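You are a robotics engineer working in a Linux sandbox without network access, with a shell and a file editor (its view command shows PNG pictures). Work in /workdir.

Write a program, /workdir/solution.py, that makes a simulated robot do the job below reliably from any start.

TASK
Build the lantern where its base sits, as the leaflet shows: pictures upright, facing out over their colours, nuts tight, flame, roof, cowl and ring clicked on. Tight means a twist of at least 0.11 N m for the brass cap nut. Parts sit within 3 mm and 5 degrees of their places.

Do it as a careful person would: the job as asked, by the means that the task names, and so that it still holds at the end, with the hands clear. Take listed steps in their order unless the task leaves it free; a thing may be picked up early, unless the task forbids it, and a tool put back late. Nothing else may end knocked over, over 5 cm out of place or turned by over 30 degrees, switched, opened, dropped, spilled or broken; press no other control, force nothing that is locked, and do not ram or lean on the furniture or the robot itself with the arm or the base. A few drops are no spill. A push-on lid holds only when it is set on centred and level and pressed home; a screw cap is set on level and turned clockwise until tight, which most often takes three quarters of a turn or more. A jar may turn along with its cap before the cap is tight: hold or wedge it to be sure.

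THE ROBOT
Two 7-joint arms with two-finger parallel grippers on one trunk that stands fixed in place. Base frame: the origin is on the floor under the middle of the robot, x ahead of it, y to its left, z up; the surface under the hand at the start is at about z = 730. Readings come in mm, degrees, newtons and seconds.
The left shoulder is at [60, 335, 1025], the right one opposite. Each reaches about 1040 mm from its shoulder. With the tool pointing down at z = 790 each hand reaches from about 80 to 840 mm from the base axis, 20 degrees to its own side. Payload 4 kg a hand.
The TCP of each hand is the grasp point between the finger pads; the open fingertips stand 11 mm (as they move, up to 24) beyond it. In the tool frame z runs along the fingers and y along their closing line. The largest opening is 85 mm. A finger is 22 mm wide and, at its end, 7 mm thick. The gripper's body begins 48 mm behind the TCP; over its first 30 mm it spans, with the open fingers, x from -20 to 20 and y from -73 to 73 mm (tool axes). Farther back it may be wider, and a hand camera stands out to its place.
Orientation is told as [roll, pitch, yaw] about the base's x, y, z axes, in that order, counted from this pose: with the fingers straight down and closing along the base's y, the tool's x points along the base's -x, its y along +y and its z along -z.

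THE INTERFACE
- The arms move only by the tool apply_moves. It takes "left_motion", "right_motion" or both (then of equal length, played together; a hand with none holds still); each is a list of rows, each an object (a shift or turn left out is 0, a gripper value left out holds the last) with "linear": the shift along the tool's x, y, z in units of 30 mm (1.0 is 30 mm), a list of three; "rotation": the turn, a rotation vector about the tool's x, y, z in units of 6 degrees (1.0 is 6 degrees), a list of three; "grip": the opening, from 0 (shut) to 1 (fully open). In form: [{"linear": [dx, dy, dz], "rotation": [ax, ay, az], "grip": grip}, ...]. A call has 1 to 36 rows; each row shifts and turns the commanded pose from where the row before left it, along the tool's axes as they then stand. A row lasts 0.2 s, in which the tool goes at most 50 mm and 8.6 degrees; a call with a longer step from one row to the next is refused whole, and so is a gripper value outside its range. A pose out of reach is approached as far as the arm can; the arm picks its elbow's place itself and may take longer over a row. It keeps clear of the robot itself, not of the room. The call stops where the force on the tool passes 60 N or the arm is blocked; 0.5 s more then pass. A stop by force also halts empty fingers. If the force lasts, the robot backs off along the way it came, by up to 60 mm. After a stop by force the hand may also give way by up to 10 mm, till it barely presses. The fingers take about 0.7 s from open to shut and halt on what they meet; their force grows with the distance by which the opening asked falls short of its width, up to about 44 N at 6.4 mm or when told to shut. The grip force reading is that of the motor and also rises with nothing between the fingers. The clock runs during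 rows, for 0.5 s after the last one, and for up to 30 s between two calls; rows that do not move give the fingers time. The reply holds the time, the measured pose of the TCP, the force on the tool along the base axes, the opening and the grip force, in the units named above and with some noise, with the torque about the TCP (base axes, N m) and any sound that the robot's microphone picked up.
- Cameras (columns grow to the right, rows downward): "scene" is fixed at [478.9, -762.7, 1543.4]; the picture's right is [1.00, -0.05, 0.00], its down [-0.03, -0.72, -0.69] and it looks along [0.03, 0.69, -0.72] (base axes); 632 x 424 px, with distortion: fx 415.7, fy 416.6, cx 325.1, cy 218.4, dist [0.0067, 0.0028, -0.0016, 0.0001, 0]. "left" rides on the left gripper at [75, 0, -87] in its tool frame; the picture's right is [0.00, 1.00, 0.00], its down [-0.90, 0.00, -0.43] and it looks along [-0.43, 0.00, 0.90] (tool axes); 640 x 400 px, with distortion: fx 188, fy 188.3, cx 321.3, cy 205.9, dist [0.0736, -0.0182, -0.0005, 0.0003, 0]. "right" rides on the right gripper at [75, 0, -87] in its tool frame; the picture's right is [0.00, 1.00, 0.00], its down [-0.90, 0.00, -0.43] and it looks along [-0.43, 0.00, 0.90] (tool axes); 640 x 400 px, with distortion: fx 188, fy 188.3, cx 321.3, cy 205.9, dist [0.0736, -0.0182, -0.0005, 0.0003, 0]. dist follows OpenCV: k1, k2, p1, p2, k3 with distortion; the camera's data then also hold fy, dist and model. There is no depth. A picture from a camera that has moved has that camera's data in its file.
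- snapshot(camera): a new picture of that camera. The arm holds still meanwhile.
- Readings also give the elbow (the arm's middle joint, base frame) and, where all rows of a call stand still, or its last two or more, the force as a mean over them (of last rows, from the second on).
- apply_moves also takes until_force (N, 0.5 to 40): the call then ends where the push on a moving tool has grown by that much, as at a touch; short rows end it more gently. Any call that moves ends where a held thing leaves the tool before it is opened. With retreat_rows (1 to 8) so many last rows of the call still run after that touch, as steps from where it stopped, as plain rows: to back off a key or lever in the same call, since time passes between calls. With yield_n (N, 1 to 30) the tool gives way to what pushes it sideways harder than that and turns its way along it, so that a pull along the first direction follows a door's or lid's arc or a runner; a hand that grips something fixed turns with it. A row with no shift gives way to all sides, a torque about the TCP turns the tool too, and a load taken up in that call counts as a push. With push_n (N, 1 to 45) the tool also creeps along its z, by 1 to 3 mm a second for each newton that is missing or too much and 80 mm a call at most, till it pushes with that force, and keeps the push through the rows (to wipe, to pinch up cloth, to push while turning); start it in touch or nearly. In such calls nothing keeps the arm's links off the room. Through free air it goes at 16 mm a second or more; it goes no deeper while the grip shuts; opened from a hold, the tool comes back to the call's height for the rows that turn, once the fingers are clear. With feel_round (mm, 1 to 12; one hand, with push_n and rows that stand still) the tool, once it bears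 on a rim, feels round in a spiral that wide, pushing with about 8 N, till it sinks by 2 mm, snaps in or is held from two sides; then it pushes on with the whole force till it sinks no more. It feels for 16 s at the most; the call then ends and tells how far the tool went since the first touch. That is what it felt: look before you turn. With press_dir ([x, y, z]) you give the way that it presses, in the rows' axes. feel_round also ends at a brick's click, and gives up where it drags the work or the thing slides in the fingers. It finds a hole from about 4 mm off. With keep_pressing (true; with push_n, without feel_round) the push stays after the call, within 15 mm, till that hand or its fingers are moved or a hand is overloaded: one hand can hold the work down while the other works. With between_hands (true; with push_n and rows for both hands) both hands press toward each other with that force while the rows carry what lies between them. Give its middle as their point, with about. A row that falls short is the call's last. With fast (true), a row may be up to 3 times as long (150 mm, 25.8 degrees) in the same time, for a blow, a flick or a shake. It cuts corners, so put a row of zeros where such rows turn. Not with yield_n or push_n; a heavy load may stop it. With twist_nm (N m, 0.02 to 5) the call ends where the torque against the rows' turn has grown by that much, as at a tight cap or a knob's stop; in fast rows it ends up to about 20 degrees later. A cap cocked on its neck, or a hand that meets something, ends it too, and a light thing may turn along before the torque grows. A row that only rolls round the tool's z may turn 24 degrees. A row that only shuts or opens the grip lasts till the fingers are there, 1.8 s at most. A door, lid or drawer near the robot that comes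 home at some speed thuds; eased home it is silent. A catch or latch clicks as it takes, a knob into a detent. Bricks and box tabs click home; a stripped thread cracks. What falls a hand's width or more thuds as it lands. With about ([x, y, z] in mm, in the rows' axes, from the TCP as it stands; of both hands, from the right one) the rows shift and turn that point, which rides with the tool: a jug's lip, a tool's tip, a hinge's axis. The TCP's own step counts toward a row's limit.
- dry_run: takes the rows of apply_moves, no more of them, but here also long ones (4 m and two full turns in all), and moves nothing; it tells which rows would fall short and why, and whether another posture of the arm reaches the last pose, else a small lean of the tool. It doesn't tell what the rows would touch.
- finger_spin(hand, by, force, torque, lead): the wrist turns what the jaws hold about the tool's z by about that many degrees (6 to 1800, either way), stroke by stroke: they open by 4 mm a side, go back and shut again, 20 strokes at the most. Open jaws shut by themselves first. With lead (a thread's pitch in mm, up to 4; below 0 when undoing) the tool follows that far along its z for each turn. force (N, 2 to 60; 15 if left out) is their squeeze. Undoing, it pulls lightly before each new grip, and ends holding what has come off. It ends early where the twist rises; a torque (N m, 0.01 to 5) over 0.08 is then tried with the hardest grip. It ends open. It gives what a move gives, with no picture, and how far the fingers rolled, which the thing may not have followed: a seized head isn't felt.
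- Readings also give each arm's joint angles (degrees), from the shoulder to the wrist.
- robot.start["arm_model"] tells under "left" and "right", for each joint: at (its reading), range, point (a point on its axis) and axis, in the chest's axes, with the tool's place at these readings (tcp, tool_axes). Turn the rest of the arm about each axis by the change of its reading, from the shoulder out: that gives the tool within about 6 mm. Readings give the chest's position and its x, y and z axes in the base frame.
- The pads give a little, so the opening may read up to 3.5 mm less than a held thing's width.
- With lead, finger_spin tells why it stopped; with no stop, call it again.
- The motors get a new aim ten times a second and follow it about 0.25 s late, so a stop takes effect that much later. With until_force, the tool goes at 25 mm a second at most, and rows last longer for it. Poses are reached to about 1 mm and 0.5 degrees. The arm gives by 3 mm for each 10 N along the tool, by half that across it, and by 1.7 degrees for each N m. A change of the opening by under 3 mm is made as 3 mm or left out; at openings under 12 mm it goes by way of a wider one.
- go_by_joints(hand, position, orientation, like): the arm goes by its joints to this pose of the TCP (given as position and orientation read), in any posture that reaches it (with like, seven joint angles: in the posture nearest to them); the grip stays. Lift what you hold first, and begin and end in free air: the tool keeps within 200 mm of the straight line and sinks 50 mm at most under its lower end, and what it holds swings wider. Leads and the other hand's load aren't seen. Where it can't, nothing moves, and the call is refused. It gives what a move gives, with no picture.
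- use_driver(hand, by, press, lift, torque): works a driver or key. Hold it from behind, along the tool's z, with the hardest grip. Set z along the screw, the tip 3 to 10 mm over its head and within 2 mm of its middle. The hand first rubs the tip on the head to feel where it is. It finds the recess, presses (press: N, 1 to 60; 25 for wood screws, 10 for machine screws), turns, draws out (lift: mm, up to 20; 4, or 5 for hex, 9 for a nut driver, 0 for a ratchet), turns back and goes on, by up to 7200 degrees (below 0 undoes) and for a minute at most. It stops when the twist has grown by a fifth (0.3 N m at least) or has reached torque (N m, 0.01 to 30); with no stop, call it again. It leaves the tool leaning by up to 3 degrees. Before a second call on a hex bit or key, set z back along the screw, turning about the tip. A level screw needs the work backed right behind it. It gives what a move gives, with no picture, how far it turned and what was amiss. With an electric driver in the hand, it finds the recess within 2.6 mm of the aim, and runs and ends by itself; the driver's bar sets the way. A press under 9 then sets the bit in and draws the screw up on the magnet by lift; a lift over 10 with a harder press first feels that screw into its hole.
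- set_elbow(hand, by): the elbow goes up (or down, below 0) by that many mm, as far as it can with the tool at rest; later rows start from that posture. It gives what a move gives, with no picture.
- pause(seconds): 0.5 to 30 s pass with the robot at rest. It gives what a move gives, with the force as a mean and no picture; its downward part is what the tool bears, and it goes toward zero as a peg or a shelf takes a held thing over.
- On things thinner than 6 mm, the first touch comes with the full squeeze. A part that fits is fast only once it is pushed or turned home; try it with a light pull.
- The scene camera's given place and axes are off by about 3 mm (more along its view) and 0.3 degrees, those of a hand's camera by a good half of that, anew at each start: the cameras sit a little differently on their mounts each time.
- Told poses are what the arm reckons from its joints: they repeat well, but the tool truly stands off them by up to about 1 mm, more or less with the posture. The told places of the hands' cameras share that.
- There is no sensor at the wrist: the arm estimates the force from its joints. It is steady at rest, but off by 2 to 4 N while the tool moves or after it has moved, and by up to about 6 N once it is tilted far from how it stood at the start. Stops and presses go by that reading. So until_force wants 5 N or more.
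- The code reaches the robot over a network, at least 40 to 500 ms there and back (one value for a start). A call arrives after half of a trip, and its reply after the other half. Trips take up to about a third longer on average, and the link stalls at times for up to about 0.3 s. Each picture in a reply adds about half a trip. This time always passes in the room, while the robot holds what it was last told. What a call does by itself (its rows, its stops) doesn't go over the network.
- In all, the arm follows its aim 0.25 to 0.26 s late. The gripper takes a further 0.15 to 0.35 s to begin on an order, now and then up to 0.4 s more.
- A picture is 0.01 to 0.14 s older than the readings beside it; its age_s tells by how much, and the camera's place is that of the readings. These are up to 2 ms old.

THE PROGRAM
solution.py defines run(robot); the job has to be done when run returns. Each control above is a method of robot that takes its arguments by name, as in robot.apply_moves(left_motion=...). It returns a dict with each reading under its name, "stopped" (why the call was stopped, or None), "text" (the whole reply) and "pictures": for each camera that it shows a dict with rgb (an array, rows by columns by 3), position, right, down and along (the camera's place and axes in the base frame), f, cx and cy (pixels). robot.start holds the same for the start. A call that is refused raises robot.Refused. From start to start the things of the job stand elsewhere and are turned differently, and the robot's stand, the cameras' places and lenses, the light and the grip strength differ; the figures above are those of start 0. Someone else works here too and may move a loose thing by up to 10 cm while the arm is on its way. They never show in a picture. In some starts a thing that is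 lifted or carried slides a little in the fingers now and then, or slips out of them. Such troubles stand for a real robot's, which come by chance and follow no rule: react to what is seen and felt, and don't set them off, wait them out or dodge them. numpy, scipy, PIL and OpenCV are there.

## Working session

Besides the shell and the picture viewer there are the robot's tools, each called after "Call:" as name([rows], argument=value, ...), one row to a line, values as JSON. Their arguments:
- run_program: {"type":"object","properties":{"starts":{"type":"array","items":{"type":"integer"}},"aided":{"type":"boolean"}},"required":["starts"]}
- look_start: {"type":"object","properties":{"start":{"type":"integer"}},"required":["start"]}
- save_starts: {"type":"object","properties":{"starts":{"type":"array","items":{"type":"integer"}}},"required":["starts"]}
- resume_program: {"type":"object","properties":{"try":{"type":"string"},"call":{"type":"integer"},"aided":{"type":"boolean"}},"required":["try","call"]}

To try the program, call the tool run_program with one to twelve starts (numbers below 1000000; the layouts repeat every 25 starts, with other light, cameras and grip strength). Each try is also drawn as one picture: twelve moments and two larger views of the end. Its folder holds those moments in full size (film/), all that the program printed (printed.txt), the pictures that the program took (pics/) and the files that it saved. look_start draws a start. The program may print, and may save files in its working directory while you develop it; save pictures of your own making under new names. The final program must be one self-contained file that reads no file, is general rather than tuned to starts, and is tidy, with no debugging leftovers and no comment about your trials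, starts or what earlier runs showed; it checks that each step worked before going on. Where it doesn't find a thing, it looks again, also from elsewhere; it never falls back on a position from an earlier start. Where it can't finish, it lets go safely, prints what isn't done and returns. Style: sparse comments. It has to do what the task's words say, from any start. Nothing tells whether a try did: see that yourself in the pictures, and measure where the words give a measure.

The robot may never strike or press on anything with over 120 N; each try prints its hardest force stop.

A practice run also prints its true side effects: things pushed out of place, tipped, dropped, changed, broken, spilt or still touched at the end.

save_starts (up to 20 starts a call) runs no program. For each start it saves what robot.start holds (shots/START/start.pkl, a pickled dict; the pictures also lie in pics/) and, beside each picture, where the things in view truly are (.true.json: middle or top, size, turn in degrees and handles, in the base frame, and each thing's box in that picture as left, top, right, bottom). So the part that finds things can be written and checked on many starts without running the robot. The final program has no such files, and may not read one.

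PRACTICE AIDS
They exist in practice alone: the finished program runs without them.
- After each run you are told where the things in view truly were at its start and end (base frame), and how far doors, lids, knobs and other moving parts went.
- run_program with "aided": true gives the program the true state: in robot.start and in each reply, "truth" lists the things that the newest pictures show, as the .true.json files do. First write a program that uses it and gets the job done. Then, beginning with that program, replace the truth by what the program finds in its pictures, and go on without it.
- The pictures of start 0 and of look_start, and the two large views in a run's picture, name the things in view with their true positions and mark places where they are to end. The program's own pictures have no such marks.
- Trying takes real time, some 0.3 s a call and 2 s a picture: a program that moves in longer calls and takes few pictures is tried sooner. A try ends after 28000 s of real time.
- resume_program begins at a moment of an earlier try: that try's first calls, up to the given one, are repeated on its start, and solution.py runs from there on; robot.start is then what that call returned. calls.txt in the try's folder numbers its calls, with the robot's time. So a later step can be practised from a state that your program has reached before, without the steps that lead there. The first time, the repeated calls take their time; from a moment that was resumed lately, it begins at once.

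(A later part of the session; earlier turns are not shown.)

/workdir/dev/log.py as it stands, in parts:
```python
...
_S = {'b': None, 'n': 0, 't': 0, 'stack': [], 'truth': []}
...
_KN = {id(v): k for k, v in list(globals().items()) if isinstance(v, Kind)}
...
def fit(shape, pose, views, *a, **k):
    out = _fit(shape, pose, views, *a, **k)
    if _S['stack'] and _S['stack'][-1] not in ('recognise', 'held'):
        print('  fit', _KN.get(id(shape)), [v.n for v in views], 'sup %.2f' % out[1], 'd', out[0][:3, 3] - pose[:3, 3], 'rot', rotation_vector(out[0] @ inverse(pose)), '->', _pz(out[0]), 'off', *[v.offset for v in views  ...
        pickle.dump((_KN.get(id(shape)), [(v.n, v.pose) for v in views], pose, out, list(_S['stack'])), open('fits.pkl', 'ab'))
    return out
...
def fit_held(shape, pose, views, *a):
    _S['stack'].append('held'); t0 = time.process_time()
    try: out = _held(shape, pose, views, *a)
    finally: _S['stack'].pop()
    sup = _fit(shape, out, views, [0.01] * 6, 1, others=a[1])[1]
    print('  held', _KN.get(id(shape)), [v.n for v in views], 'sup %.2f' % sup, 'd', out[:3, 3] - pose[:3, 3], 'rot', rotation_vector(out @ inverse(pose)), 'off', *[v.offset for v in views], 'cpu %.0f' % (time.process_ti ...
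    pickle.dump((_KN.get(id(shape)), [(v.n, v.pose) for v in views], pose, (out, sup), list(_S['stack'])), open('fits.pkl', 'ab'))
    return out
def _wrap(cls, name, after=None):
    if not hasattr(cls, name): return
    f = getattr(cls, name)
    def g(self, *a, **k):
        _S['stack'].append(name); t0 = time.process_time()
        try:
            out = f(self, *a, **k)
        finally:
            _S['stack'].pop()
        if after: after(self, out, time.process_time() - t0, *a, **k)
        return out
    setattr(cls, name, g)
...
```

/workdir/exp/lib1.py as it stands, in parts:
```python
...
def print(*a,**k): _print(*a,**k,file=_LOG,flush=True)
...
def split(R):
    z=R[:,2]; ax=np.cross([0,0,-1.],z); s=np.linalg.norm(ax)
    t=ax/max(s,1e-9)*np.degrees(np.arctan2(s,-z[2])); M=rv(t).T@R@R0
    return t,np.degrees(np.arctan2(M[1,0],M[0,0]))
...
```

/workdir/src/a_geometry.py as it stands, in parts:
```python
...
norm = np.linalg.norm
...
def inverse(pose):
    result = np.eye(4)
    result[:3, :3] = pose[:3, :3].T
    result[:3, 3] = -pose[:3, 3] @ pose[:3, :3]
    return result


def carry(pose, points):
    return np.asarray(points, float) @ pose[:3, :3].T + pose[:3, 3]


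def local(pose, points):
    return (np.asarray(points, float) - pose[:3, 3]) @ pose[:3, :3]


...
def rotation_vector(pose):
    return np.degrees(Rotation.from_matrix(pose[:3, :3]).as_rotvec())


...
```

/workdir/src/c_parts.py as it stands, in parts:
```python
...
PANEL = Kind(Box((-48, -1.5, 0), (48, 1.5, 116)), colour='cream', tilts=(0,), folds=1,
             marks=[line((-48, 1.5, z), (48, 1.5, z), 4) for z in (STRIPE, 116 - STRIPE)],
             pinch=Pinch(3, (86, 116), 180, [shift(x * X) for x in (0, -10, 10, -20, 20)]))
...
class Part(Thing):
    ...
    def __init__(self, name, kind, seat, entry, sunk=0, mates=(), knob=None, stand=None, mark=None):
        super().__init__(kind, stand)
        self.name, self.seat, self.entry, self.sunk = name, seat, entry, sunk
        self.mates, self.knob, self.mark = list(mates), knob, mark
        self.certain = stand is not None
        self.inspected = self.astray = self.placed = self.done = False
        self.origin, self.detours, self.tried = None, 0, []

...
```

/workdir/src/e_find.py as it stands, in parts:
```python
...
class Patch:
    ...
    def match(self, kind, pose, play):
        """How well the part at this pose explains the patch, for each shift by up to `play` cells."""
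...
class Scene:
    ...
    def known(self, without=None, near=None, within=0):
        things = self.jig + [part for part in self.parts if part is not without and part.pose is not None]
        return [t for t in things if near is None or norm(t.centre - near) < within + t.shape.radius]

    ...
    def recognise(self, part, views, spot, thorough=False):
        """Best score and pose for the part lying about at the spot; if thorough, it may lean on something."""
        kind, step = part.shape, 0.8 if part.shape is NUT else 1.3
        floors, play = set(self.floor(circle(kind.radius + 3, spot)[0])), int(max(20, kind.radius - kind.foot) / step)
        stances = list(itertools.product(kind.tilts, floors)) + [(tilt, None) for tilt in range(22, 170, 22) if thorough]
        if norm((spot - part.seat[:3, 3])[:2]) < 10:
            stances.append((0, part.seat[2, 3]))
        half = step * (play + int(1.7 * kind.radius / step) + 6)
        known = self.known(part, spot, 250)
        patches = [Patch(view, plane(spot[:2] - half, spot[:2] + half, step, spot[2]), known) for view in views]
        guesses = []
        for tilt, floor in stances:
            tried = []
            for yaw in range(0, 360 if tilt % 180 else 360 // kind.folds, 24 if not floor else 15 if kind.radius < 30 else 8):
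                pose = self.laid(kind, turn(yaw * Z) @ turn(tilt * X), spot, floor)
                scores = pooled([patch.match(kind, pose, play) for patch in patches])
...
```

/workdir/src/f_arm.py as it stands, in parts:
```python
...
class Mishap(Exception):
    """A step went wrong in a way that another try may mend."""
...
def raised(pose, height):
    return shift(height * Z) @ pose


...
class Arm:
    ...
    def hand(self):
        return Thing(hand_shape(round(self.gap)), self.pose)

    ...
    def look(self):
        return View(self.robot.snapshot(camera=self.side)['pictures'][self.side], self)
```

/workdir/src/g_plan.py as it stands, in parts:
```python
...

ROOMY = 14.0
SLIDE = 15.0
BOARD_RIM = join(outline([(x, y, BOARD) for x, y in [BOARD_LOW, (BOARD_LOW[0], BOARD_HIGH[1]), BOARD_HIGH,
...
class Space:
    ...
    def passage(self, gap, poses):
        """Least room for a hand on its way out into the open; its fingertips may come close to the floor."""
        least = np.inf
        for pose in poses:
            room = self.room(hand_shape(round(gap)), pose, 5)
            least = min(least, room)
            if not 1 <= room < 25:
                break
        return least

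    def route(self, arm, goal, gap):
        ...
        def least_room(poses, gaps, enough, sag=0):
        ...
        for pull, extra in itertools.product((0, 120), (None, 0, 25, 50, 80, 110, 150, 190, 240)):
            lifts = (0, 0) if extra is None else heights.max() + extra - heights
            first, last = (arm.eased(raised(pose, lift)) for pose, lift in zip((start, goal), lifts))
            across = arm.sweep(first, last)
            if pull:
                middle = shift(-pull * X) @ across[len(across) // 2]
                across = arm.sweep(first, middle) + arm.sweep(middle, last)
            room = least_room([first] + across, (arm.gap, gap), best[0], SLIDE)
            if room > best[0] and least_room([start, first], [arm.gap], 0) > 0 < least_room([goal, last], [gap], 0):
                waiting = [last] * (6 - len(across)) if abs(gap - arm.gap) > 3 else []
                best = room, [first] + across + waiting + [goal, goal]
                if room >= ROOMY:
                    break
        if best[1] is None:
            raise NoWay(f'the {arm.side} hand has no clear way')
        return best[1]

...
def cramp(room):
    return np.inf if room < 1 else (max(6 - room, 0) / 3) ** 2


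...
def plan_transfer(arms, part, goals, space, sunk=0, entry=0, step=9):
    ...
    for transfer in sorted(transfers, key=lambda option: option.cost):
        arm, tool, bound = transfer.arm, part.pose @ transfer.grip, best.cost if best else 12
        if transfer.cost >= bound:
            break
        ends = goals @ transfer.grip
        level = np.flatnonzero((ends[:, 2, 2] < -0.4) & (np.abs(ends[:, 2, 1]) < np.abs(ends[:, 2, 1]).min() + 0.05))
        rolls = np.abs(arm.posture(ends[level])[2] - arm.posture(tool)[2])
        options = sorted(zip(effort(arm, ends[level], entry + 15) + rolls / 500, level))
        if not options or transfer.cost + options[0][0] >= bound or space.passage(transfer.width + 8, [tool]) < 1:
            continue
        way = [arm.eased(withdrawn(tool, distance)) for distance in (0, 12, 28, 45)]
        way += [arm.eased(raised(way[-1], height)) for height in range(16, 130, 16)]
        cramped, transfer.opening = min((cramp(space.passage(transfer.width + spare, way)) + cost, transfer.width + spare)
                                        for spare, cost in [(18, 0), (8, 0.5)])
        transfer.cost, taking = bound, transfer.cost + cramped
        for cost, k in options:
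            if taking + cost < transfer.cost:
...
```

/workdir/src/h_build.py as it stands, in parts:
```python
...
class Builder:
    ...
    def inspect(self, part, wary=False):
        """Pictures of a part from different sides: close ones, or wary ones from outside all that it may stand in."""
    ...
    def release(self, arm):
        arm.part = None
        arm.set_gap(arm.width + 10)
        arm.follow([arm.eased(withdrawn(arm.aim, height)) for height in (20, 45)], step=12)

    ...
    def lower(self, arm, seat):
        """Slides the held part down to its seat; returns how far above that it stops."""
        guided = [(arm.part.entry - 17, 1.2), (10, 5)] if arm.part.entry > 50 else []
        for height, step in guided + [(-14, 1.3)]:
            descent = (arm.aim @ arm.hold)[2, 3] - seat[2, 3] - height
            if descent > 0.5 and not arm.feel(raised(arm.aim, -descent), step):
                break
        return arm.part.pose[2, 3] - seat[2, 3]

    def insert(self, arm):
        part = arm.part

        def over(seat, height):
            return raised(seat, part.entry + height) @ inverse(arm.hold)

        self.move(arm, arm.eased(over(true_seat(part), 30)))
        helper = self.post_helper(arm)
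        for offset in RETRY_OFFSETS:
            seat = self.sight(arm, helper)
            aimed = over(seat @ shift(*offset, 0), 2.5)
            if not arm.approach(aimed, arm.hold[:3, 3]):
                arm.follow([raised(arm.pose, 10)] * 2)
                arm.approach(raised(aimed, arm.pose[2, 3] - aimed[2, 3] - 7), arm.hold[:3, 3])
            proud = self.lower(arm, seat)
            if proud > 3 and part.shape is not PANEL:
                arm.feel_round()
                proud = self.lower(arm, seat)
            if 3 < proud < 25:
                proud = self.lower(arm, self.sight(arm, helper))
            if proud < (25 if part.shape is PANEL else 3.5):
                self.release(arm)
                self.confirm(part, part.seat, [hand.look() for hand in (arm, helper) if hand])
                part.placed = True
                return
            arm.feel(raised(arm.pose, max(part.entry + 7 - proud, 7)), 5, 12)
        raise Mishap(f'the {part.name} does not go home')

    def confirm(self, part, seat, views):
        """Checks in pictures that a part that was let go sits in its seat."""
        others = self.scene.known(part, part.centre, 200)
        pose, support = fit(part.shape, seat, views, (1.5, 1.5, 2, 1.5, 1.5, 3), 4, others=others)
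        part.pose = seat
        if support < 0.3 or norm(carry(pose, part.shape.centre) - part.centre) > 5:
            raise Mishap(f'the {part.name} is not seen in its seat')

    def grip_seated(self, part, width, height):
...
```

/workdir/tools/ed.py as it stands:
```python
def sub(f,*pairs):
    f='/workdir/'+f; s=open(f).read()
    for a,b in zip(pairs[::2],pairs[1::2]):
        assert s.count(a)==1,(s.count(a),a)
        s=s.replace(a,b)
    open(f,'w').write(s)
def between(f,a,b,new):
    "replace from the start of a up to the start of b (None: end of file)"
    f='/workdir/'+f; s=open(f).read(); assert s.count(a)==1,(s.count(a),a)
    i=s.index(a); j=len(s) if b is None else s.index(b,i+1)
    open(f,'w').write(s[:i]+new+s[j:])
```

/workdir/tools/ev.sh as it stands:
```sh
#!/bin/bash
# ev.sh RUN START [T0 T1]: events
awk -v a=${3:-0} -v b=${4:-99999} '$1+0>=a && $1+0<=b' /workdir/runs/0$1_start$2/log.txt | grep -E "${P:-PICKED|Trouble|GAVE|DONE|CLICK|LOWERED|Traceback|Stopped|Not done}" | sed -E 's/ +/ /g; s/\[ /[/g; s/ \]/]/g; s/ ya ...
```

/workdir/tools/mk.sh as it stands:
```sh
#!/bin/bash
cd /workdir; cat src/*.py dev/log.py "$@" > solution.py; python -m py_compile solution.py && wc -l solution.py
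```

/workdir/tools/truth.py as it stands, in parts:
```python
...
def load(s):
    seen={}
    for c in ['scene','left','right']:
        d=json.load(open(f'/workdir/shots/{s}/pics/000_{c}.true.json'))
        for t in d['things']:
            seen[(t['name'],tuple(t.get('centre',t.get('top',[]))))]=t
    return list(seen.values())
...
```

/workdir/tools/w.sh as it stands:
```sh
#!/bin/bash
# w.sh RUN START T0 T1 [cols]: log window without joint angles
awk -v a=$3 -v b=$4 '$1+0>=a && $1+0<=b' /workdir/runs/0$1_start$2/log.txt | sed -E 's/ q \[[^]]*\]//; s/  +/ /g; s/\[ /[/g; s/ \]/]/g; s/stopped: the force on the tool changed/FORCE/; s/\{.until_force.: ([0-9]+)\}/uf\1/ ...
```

```bash
cd /workdir && python - <<'E'
import sys; sys.path.insert(0,'tools')
from ed import *
sub('src/g_plan.py','ROOMY = 14.0\n','ROOMY, GRAZING = 14.0, -0.5\n','if not 1 <= room < 25:','if not GRAZING <= room < 25:',
'''            if room > best[0] and least_room([start, first], [arm.gap], 0) > 0 < least_room([goal, last], [gap], 0):
''','''            climbs = [([start, first], [arm.gap]), ([goal, last], [gap])]
            if room > best[0] and all(least_room(*climb, GRAZING) > GRAZING for climb in climbs):
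''','''    return np.inf if room < 1 else (max(6 - room, 0) / 3) ** 2''','''    return np.inf if room < GRAZING else (max(6 - room, 0) / 3) ** 2 + 3 * (room < 1)''',
'''space.passage(transfer.width + 8, [tool]) < 1:''','''space.passage(transfer.width + 8, [tool]) < GRAZING:''')
E
for s in 300 324; do T=$(grep "PICKED cowl" runs/018_start$s/log.txt | tail -1 | awk '{print $1}'); P="ring|Trouble|RING" tools/ev.sh 18 $s ${T:-2500} | cut -c1-120; done
```

```text
2866.3 recognise ring [208, 209, 210] [456.3 14. 744.5] score 0.51 [457.3 14.9 744.9] tilt 106 cpu 2
2866.3 recognise ring [208, 209, 210] [457.3 14.9 744.9] {'thorough': True} score 0.58 [457.9 15.5 743.4] tilt
2866.3 LOCATED ring [457.9 15.5 743.4] cpu 9 
2880.0 fit RING [211] sup 0.44 d [-0.4 -0.3 -0.1] rot [-0.1 0.1 -0.2] -> [475.8 32.4 753.1] t111.2@-137 off
2895.7 Trouble: the fingers missed the ring.
2917.7 recognise ring [212, 213, 214] [457.4 15.2 743.3] score 0.47 [453.2 15.5 744.4] tilt 108 cpu 3
2917.7 recognise ring [212, 213, 214] [453.2 15.5 744.4] {'thorough': True} score 0.65 [453.8 16.2 742.5] tilt
2917.7 LOCATED ring [453.8 16.2 742.5] cpu 9 
2935.5 fit RING [215] sup 0.56 d [-0.4 -0.2 -0.] rot [-0. 0. 0.1] -> [476.6 24.4 753.4] t113.9@-160 off
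2945.7 PICKED ring left cost 5.4 open 58.4 lean 55->60 
2974.5 recognise ring [216, 217, 218] [608.2 227.4 766.2] score 0.63 [607.9 226.2 765.2] tilt 0 cpu 1
2974.5 LOCATED ring [607.9 226.2 765.2] cpu 2 
2980.8 fit RING [219] sup 0.55 d [-0.1 0.6 -0.] rot [-0.1 0. -1.] -> [607.8 226.9 738.3] t0.3@-81 off
2991.8 PICKED ring left cost 1.4 open 22.4 lean 18->18 
3004.4 held RING [220, 221] sup 0.66 d [0.2 -0.6 0.4] rot [-0.1 0.1 0.1] off [0.5 -0.2 -0.5] [0.7 -0.6 -0.5] c
3004.4 SIGHT ring part [659. -25.5 996.4] t0.4@142 seat [659. -24.9 958.] t0.0@0 yaw 90.2/90.0 
3017.1 LOWERED ring proud 1.3 
3020.8 fit RING [222, 223] sup 0.62 d [-0.8 0.2 1.8] rot [-0.2 -0.4 -0.] -> [658.9 -24.8 959.2] t0.5@149 off
3052.8 DONE ring  
2399.1 recognise ring [177, 178, 179] [618.3 124.2 745.3] score 0.70 [618.4 124.7 745.9] tilt 102 cpu 1
2399.1 LOCATED ring [618.4 124.7 745.9] cpu 2 
2410.7 fit RING [180] sup 0.45 d [-0.5 0.2 -0.1] rot [0.1 -0.1 -0.7] -> [610.9 99.5 751.3] t101.6@74 off
2417.4 PICKED ring left cost 5.2 open 35.8 lean 39->63 
2453.4 recognise ring [181, 182, 183] [525.5 -313.1 768.2] score 0.62 [529.7 -315.5 766.2] tilt 0 cpu 1
2453.4 recognise ring [181, 182, 183] [529.7 -315.5 766.2] {'thorough': True} score 0.62 [529.7 -315.5 766.2] 
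2453.4 LOCATED ring [529.7 -315.5 766.2] cpu 7 
2464.6 fit RING [184] sup 0.53 d [-0.5 1. -0.] rot [0.1 -0.1 0.3] -> [529.4 -314.6 739.2] t0.4@166 off
2474.3 PICKED ring right cost 1.1 open 22.4 lean 27->27 
2475.9 Trouble: the ring slipped out.
2489.8 recognise ring [185, 186, 187] [529.2 -314.6 766.2] score 0.25 [533.2 -296.8 765.5] tilt 0 cpu 1
2489.8 recognise ring [187, 185, 186] [538. -293.8 747.5] score 0.58 [551.7 -286.1 745.5] tilt 100 cpu 1
2489.8 recognise ring [186, 187, 185] [409. 132.2 738.5] score 0.19 [400.6 123.6 736.3] tilt 100 cpu 1
2489.8 recognise ring [186, 187, 185] [421. 111.2 747.5] score 0.21 [408.5 125. 736.3] tilt 100 cpu 1
2489.8 recognise ring [185, 186, 187] [439. -371.8 747.5] score 0.20 [420.5 -370.8 736.2] tilt 100 cpu 3
2489.8 recognise ring [185, 186, 187] [427. -359.8 738.5] score 0.20 [418.7 -370.9 736.3] tilt 100 cpu 1
2489.8 recognise ring [186, 187, 185] [397. 102.2 747.5] score 0.20 [401.6 122.9 736.3] tilt 100 cpu 1
2489.8 recognise ring [186, 187, 185] [397. 171.2 747.5] score 0.18 [380.4 168.9 756.6] tilt 0 cpu 1
2489.8 recognise ring [186, 187, 185] [406. 69.2 747.5] score 0.18 [420.4 83.8 736.3] tilt 100 cpu 1
2513.0 recognise ring [188, 189, 190] [551.7 -286.1 745.5] score 0.64 [551.8 -285.3 746.4] tilt 101 cpu 1
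2513.0 LOCATED ring [551.8 -285.3 746.4] cpu 13 
2521.0 fit RING [191] sup 0.42 d [-0.5 -0.3 -0.1] rot [-0. -0.2 0.5] -> [528.6 -299. 751.5] t101.1@31 off
2532.4 Trouble: the fingers missed the ring.
2551.4 recognise ring [192, 193, 194] [551.3 -285.4 746.4] score 0.40 [540.6 -265.9 745.3] tilt 101 cpu 1
2551.4 recognise ring [192, 193, 194] [540.6 -265.9 745.3] {'thorough': True} score 0.64 [541.4 -261.4 746.6] 
2551.4 LOCATED ring [541.4 -261.4 746.6] cpu 7 
2562.8 fit RING [195] sup 0.43 d [1.1 -0.2 0.1] rot [0.1 0.1 0.1] -> [520.3 -247.1 751.7] t100.8@-33 off
2571.5 Trouble: the fingers missed the ring.
2591.3 recognise ring [196, 197, 198] [542.4 -261.5 746.6] score 0.29 [537.7 -241.6 745.2] tilt 100 cpu 1
2591.3 recognise ring [196, 197, 198] [542.4 -261.5 746.6] {'thorough': True} score 0.29 [537.7 -241.6 745.2] 
2625.3 recognise ring [199, 200, 201] [542.4 -261.5 746.6] score 0.29 [536.5 -241.6 745.1] tilt 100 cpu 1
2625.3 recognise ring [200, 199, 201] [511. -221.8 747.5] score 0.70 [528.9 -228.9 745.7] tilt 101 cpu 1
2644.2 recognise ring [202, 203, 204] [528.9 -228.9 745.7] score 0.65 [529.3 -229.9 746.1] tilt 101 cpu 1
2644.2 LOCATED ring [529.3 -229.9 746.1] cpu 13 
2650.9 fit RING [205] sup 0.42 d [0.1 0.9 0.2] rot [0.1 0.2 -0.4] -> [504.7 -219.4 751.2] t100.8@-22 off
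2660.1 PICKED ring right cost 4.5 open 58.4 lean 38->63 
2696.7 recognise ring [206, 207, 208] [516. 71.7 768.] score 0.65 [517.4 71.7 766.8] tilt 0 cpu 1
2696.7 LOCATED ring [517.4 71.7 766.8] cpu 2 
2708.2 fit RING [209] sup 0.52 d [-0.3 0.3 -0.] rot [0. 0. -0.1] -> [517.1 71.9 739.8] t0.1@133 off
2718.9 PICKED ring right cost 1.8 open 22.4 lean 18->18 
2730.6 held RING [210, 211] sup 0.48 d [-0.4 1.9 -0.5] rot [0. 0.1 0.] off [0.2 -0.3 -0.] [0. -0.4 0.1] cpu 1
2730.6 SIGHT ring part [659.4 -22.4 994.6] t0.2@-9 seat [659.8 -24.3 958.1] t0.0@0 yaw 89.9/90.0 
2741.9 LOWERED ring proud 1.9 
2745.6 fit RING [212, 213] sup 0.56 d [0.1 -0.5 0.4] rot [-0.3 -0.4 0.2] -> [660.2 -25.4 958.4] t0.5@142 off
2775.3 DONE ring  
```

```bash
cd /workdir && tools/w.sh 18 324 2521 2533 150; tools/w.sh 18 324 2562 2572 150;  tools/w.sh 18 324 2650 2661 150; cat tools/sv.py; OMP_NUM_THREADS=1 python tools/sv.py 18 324:191 324:195 324:205 300:211 300:215
```

```text
2521.0 r move 28 [561.7 -278.2 807.3] [0.5 -38.4 -149.7] F [-1.3 -1.5 2.2] g 59.1 0.0
2521.0 fit RING [191] sup 0.42 d [-0.5 -0.3 -0.1] rot [-0. -0.2 0.5] -> [528.6 -299. 751.5] t101.1@31 off
2522.2 r pick 2 [561.1 -278.4 789.9] [0.5 -38.4 -149.3] F [-1.1 -0.8 2.9] g 59.1 0.0
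2523.9 r pick 4 uf7 [561.5 -278.3 765.] [0.5 -38.4 -149.3] F [-2.3 -2.3 2.9] g 59.1 0.1
2524.7 r pick 1 [561.2 -278.3 761.8] [0.5 -38.4 -149.3] F [-2.3 -1.9 3.3] g 59.1 0.0
2525.7 r pick 2 [562. -279.5 762.8] [0.7 -37.8 -149.4] F [-2.2 -1.3 2.4] g 59.1 0.0
2526.7 r pick 2 [561.5 -278.5 762.8] [0.7 -37.9 -149.4] F [-2.1 -1.8 2.4] g 59.1 0.1
2529.0 r pick 1 [562. -277.2 765.5] [0.2 -37.9 -149.] F [-2.4 0.7 5.9] g 4.3 39.8
2531.0 r pick 1 [561.7 -277.4 765.6] [0.4 -38. -149.1] F [-1.8 -1.2 1.] g 58.7 0.1
2532.4 r pick 4 [561.9 -279.1 807.1] [0.3 -38.3 -149.5] F [-3. -1.1 1.4] g 58.7 0.1
2532.4 Trouble: the fingers missed the ring.
2562.8 r move 19 [552.4 -268. 807.8] [0.3 -37.8 146.5] F [-2.6 1.1 1.7] g 58.4 0.0
2562.8 fit RING [195] sup 0.43 d [1.1 -0.2 0.1] rot [0.1 0.1 0.1] -> [520.3 -247.1 751.7] t100.8@-33 off
2564.0 r pick 2 [553.1 -268.3 791.2] [0.8 -38. 146.7] F [-3.1 0.2 1.6] g 58.4 0.0
2565.7 r pick 4 uf7 [553.4 -268.1 766.] [0.8 -38.1 146.7] F [-2.3 -2.9 2.2] g 58.4 0.1
2566.5 r pick 1 [553.2 -268. 763.1] [0.8 -38. 146.7] F [-1.9 -2.7 2.2] g 58.4 0.0
2568.3 r pick 1 [553.7 -268.5 765.3] [0.3 -38. 146.9] F [-0.4 -1.2 2.7] g 4.3 40.1
2570.1 r pick 1 [553.7 -268.9 765.3] [0.5 -38. 146.7] F [-1.5 -1.9 -0.9] g 58.7 0.1
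2571.5 r pick 4 [552.2 -268.1 808.2] [0.5 -37.9 146.7] F [-1.8 0.5 -0.6] g 58.7 0.1
2571.5 Trouble: the fingers missed the ring.
2650.9 r move 21 [538.9 -233.6 808.8] [0.6 -37.7 158.9] F [-2.5 -2.3 2.5] g 58.7 0.0
2650.9 fit RING [205] sup 0.42 d [0.1 0.9 0.2] rot [0.1 0.2 -0.4] -> [504.7 -219.4 751.2] t100.8@-22 off
2652.1 r pick 2 [539. -233.3 791.8] [0.6 -37.7 158.4] F [-2.7 -2.5 3.4] g 58.7 0.1
2653.7 r pick 4 uf7 [539. -233.4 766.7] [0.6 -37.7 158.4] F [-4.5 -1.5 4.4] g 58.7 0.2
2654.5 r pick 1 [539.4 -233.2 764.4] [0.5 -37.6 158.4] F [-4. -1. 3.5] g 58.7 0.0
2655.5 r pick 2 [539.2 -233.3 763.4] [0.9 -38. 158.2] F [-4. -1.5 3.4] g 58.7 0.1
2656.6 r pick 2 [540. -233.2 763.2] [0.9 -38. 158.2] F [-3.7 -1.5 2.4] g 58.7 0.1
2658.5 r pick 1 [540.4 -232.8 764.5] [1.1 -37.9 158.1] F [-2.8 -2.4 5.3] g 39.9 43.9
2660.1 r lift 5 [539.9 -232.1 808.3] [1.3 -37.8 157.9] F [-1.8 -1.7 -0.6] g 39.9 43.7
2660.1 PICKED ring right cost 4.5 open 58.4 lean 38->63 
"""sv.py RUN START:VIEW[:KIND] ... : the fit that used this view, drawn in all its views"""
import sys; sys.path.insert(0,'/workdir/tools')
from dev import *
run=int(sys.argv[1]); L=[]; size=int(os.environ.get('S',300))
for a in sys.argv[2:]:
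    s,n,*k=a.split(':'); s,n=int(s),int(n)
    kind,vs,p0,(pose,sup),tag=[f for f in rfits(run,s) if n in [m for m,_ in f[1]] and (not k or f[0]==k[0])][-1]
    for m,vp in vs:
        v=rview(run,s,m,vp); K=KINDS[kind]; c=carry(pose,K.centre); half=K.radius*1.5
        if 'sight' in tag and K.radius>60: c=carry(pose,(0,0,0 if not k else 120)); half=32 if K is POST else 80
        L.append(label(vdots(v,carry(pose,visible_edges(v,K,pose)[0]),c,half,size),f'{s}:{m} {kind} {sup:.2f}'))
show(tile(L,int(os.environ.get('N',4))))
```

View /tmp/m.png

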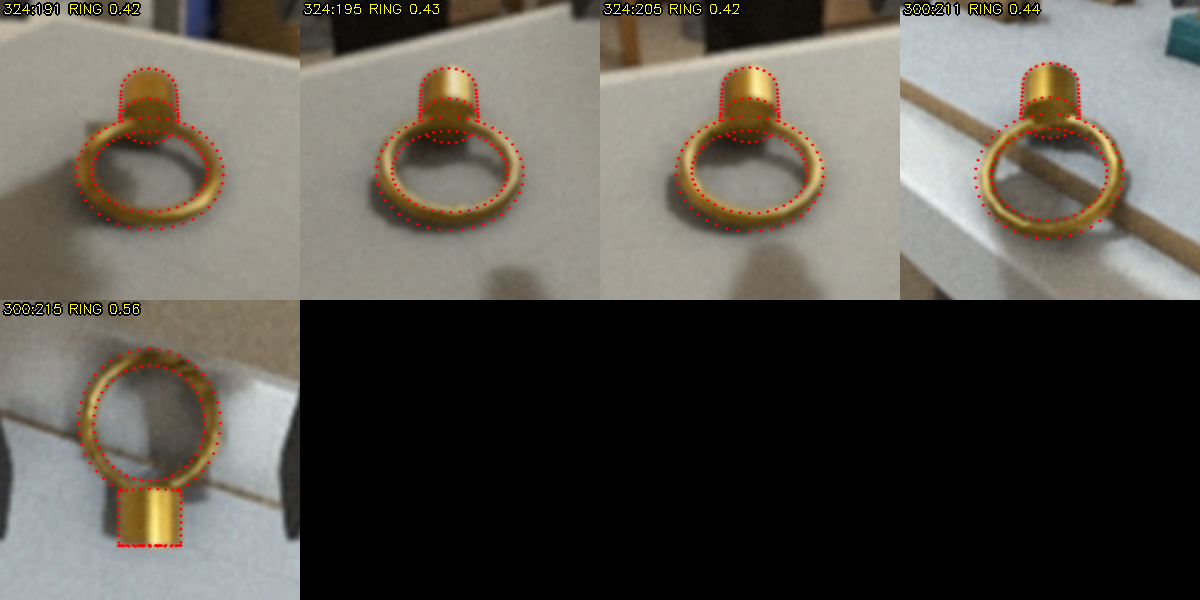

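```bash
cd /workdir && for f in runs/01[68]_start*/log.txt; do echo -n "$(echo $f | sed 's/.*start//; s/\/.*//'): "; grep -E "PICKED ring|ring slipped|missed the ring" $f | sed -E 's/.*open ([0-9]+)\.[0-9] lean ([0-9]+->[0-9]+).*/\1(\2)/; s/.*missed.*/MISS/; s/.*slipped.*/SLIP/' | tr '\n' ' '; echo; done; grep -h Trouble runs/01[68]_start*/log.txt | sed 's/.*Trouble: //' | sort | uniq -c | sort -rn
```

```text
100: 58(52->60) 22(27->27) 
101: 35(9->1) 58(47->54) 22(45->45) 
102: 35(5->1) 58(56->45) 22(27->27) 
105: 
108: 58(37->63) 22(18->18) 
112: 58(47->54) 22(27->27) SLIP 58(8->8) 35(35->66) 22(12->18) 
115: 35(8->1) 58(47->54) 22(18->18) 
118: 58(38->63) 22(27->27) 
121: 35(3->1) MISS 58(38->63) 22(36->36) 
122: 58(64->45) 58(55->54) 58(65->45) 58(64->45) 58(47->63) 22(9->9) 
123: 58(38->63) 22(9->9) 
124: 35(38->63) 22(18->18) 
300: MISS 58(55->60) 22(18->18) 
301: 35(9->1) 58(47->54) 22(45->45) 
303: 58(46->54) 22(27->27) 
307: 58(45->54) 22(45->45) 
310: 58(34->66) 22(27->27) 
311: 
313: 58(48->54) 22(18->18) 
314: 35(32->54) 58(34->66) 22(27->27) 
317: 58(47->54) 22(9->9) 
320: 58(64->36) 22(18->18) 
321: 35(3->1) 58(38->63) 22(18->18) 
324: 35(39->63) 22(27->27) SLIP MISS MISS 58(38->63) 22(18->18) 
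     12 the cap nut cannot be reached.
      5 the robot refused a move: it found no way there; nothing moved.
      5 the post slipped out.
      5 the post cannot be reached.
      5 the cap nut slipped out.
      4 the right arm was held up.
      4 the fingers missed the ring.
      3 the flower panel does not go home.
      2 the sun panel cannot be made out.
      2 the ring slipped out.
      2 the leaf panel slipped out.
      2 the battery slipped out.
      2 a cap nut is not tight yet.
      1 the sun panel slipped out.
      1 the sun panel does not go home.
      1 the roof slipped out.
      1 the post does not go home.
      1 the left arm was held up.
      1 the leaf panel does not go home.
      1 the flower panel slipped out.
      1 the flame top has moved.
      1 the candle cup slipped out.
```

```bash
cd /workdir && cat > tools/slips.py <<'E'
import re,glob,sys,numpy as np
for run in sys.argv[1:]:
  for f in sorted(glob.glob(f'/workdir/runs/0{run}_start*/log.txt')):
    grip=None
    for l in open(f):
        m=re.match(r' *([\d.]+) +[lr] (\w+) (\w+) (\{.*?\})? *\[(.*?)\]',l)
        if m:
            last=(float(m[1]),m[2],np.array(m[5].split(),float),'left the tool' in l)
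            if m[2]=='pick': grip=last
        if 'slipped out' in l: print(f.split('start')[1].split('/')[0],int(last[0]),l.split('the ')[1].split(' slipped')[0],'in',last[1],'after %.0fs'%(last[0]-grip[0]),np.round(last[2]-grip[2]),last[3])
E
python tools/slips.py 16 18
```

```text
102 737 flower panel in lift after 2s [ 0. -0. 45.] True
105 182 candle cup in lift after 2s [-0.  0. 37.] True
108 1538 cap nut in move after 4s [ 85. -51. 180.] True
112 2134 cap nut in put_down after 10s [53.  9.  3.] True
112 2809 ring in move after 6s [128. 284. 250.] True
118 2238 cap nut in move after 3s [  1.  -0. 157.] True
121 1087 sun panel in lift after 2s [ 0.  0. 46.] True
121 1245 leaf panel in lift after 2s [-1.  0. 46.] True
123 832 leaf panel in lift after 2s [-0.  0. 45.] True
123 974 cap nut in lift after 2s [-1.  0. 42.] True
124 759 post in move after 4s [-52. -94. 182.] True
300 384 battery in lift after 2s [ 0.  0. 46.] True
300 847 post in lift after 2s [ 0.  0. 46.] True
300 2318 cap nut in lift after 2s [ 0.  0. 45.] True
301 1485 post in move after 4s [-44. -80. 187.] True
301 1544 post in lift after 2s [-1. -0. 44.] True
311 355 battery in lift after 2s [ 0.  1. 46.] True
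320 2152 roof in move after 3s [ -1.  -0. 141.] True
321 616 post in move after 4s [ -24. -121.  186.] True
324 2475 ring in move after 3s [ -1.   1. 178.] True
```

```bash
cd /workdir && cat exp/drop.py exp/x17.py | head -70; cat > /tmp/t.py <<'E'
import sys; sys.path.insert(0,'/workdir/tools')
from dev import *
L=[]
for s in 200,202,204,206,208,210:
    seen={}
    for n in range(1,len(glob.glob(f'/workdir/runs/017_start{s}/v/*.pkl'))+1):
        d=pickle.load(open(f'/workdir/runs/017_start{s}/v/{n}.pkl','rb'))
        for t in d['truth'] or []:
            if 'panel' in t['name'] and t.get('tilt',0)>3 and (t['name'] not in seen or norm(np.subtract(t['centre'],seen[t['name']]))>10):
                seen[t['name']]=t['centre']; print(s,n,t['name'],np.round(local(d['site'],t['centre'])),t['tilt'],t['yaw'])
E
python /tmp/t.py
```

```text
_DROP = {'row': None}
_send = Arm.send
def _dropping(self, rows, **k):
    if _DROP['row'] is not None and self.part and _S['stack'][-2:] == ['insert', 'move']:
        n, _DROP['row'] = min(_DROP['row'], len(rows) - 1), None
        rows = [dict(r) for r in rows[:n + 3]]; rows[n]['grip'] = (self.gap + 7) / 85
        part, self.part = self.part, None
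        _send(self, rows); self.aim = self.pose; part.pose = self.pose @ self.hold
        _send(self, [{'grip': 0}]); print('DROPPED', part.name, 'row', n, self.pose[:3, 3], _truth(part))
        raise Slipped(f'the {part.name} slipped out')
    return _send(self, rows, **k)
Arm.send = _dropping

def _exp(self):
    global LIMIT, TRIES, GO_ON
    LIMIT, TRIES, GO_ON = 1100, 2, 9
    rs = np.random.RandomState(_START)
    self.survey(); P = self.scene.parts
    for p in P[4:8]:
        if _START % 2: _DROP['row'] = rs.randint(0, 9); TRIES = 3
        self.persist(self.install, p)
    if _START % 2: return
    for p in P[8:12]:
        _DROP['row'] = rs.randint(0, 9)
        try: self.install(p)
        except Slipped:
            p.pose = self.fallen(p); self.recover()
            vs = self.inspect(p, wary=True)
            tr = [t for v in vs for t in pickle.load(open('v/%d.pkl' % v.n, 'rb'))['truth'] or [] if t['name'] == p.name]
            print('PANEL', p.name, [v.n for v in vs], tr[:1])
            p.pose = None
    self.recover()
Builder.build = _exp
200 42 flower panel [-51.  99.  30.] 31 -18.0
200 46 leaf panel [  9. 305.  38.] 4 -90.0
200 46 wave panel [-47. 279.  21.] 69 -90.0
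200 50 sun panel [-120.  167.    0.] 107 -84.0
200 50 flower panel [-38. 107.  21.] 46 0.0
200 54 leaf panel [-10. 156.  67.] 67 -94.0
200 54 wave panel [-42. 272.   6.] 90 -90.0
202 56 sun panel [-30.  50.  48.] 90 -122.0
202 60 leaf panel [-66. 186.  -4.] 75 -91.0
204 42 flower panel [ 68. 253.  13.] 84 -37.0
204 46 wave panel [ -8. 152.   2.] 90 131.0
204 50 sun panel [-61. 303.  -4.] 90 -1.0
204 54 leaf panel [-51. 320.   7.] 86 -90.0
206 42 flower panel [-36.  13.  47.] 90 -9.0
206 50 sun panel [-15.  69.  43.] 84 36.0
206 50 flower panel [10. -4.  1.] 90 130.0
206 54 leaf panel [ -9. 147.   1.] 89 63.0
208 42 flower panel [-54. 150.  33.] 25 -53.0
208 46 sun panel [-102.  190.   38.] 4 -90.0
208 46 wave panel [-31. 233.  10.] 93 -145.0
208 50 leaf panel [  9. 306.  38.] 4 -90.0
208 50 sun panel [-120.  157.    6.] 76 -130.0
208 50 flower panel [-70. 124.   1.] 90 -47.0
208 54 leaf panel [ 51. 470. -28.] 90 0.0
210 42 flower panel [ -3. 110.   2.] 90 -37.0
210 46 wave panel [-355.  255. -757.] 90 144.0
210 50 sun panel [-11. 137.   5.] 90 -120.0
```

```bash
cd /workdir && python - <<'E'
import sys; sys.path.insert(0,'tools')
from ed import *
sub('src/h_build.py','''        guided = [(arm.part.entry - 17, 1.2), (10, 5)] if arm.part.entry > 50 else []
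        for height, step in guided + [(-14, 1.3)]:
''','''        legs = [(arm.part.entry - 17, 1.2), (10, 5)] if arm.part.guided else []
        for height, step in legs + [(-14, 1.3)]:
''','''            if proud < (25 if part.shape is PANEL else 3.5):
                self.release(arm)
                self.confirm(part, part.seat, [hand.look() for hand in (arm, helper) if hand])
''','''            if proud < (25 if part.guided else 3.5):
                self.release(arm)
                views = [hand.look() for hand in (arm, helper) if hand] if proud < 3.5 else self.inspect(part)
                self.confirm(part, part.seat, views)
''','''        others = self.scene.known(part, part.centre, 200)
        pose, support = fit(part.shape, seat, views, (1.5, 1.5, 2, 1.5, 1.5, 3), 4, others=others)
        part.pose = seat
        if support < 0.3 or norm(carry(pose, part.shape.centre) - part.centre) > 5:
            raise Mishap(f'the {part.name} is not seen in its seat')
''','''        guesses = [(raised(seat, proud), (1.5, 1.5, 2, 1.5, 1.5, 3), proud / 500) for proud in range(0, 1 + 24 * part.guided, 4)]
        part.pose, support = best_fit(part.shape, guesses, views, self.scene.known(part, part.centre, 200))
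        if support < 0.3 or norm(carry(seat, part.shape.centre) - part.centre) > 5:
            raise Mishap(f'the {part.name} is not seen in its seat')
        part.pose = seat
''','tries=8','tries=12')
sub('src/c_parts.py','''        self.certain = stand is not None
''','''        self.certain, self.guided = stand is not None, entry > 100
''')
sub('src/e_find.py','''        if norm((spot - part.seat[:3, 3])[:2]) < 10:
            stances.append((0, part.seat[2, 3]))
''','''        if norm((spot - part.seat[:3, 3])[:2]) < 10:
            stances += [(0, pose[2, 3]) for pose in (part.seat, part.pose) if pose is not None]
''')
sub('dev/log.py',"others=a[1])[1]","others=a[0])[1]","('recognise', 'held')","('recognise', 'held', 'best')","def _wrap(cls,",'''_best = best_fit
def best_fit(kind, guesses, views, *a):
    if _S['stack'][-1] == 'held': return _best(kind, guesses, views, *a)
    _S['stack'].append('best')
    try: out = _best(kind, guesses, views, *a)
    finally: _S['stack'].pop()
    pose = guesses[0][0]
    print('  fit', _KN.get(id(kind)), [v.n for v in views], 'sup %.2f' % out[1], 'd', out[0][:3, 3] - pose[:3, 3], 'rot', rotation_vector(out[0] @ inverse(pose)))
    pickle.dump((_KN.get(id(kind)), [(v.n, v.pose) for v in views], pose, out, list(_S['stack'])), open('fits.pkl', 'ab'))
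    return out
def _wrap(cls,''')
E
tools/mk.sh && OMP_NUM_THREADS=1 python tools/smoke.py 8
```

```text
2081 solution.py
20
   strain right [410.  12. -52.]
   strain right [424.   7. -76.]
   strain right [438.   4.  41.]
   strain right [453.   7. -14.]
   strain right [469.  12. -35.]
   strain right [299.  12.  68.]
   strain right [312.  10. -56.]
sim 1578 calls 599 pics 169
```

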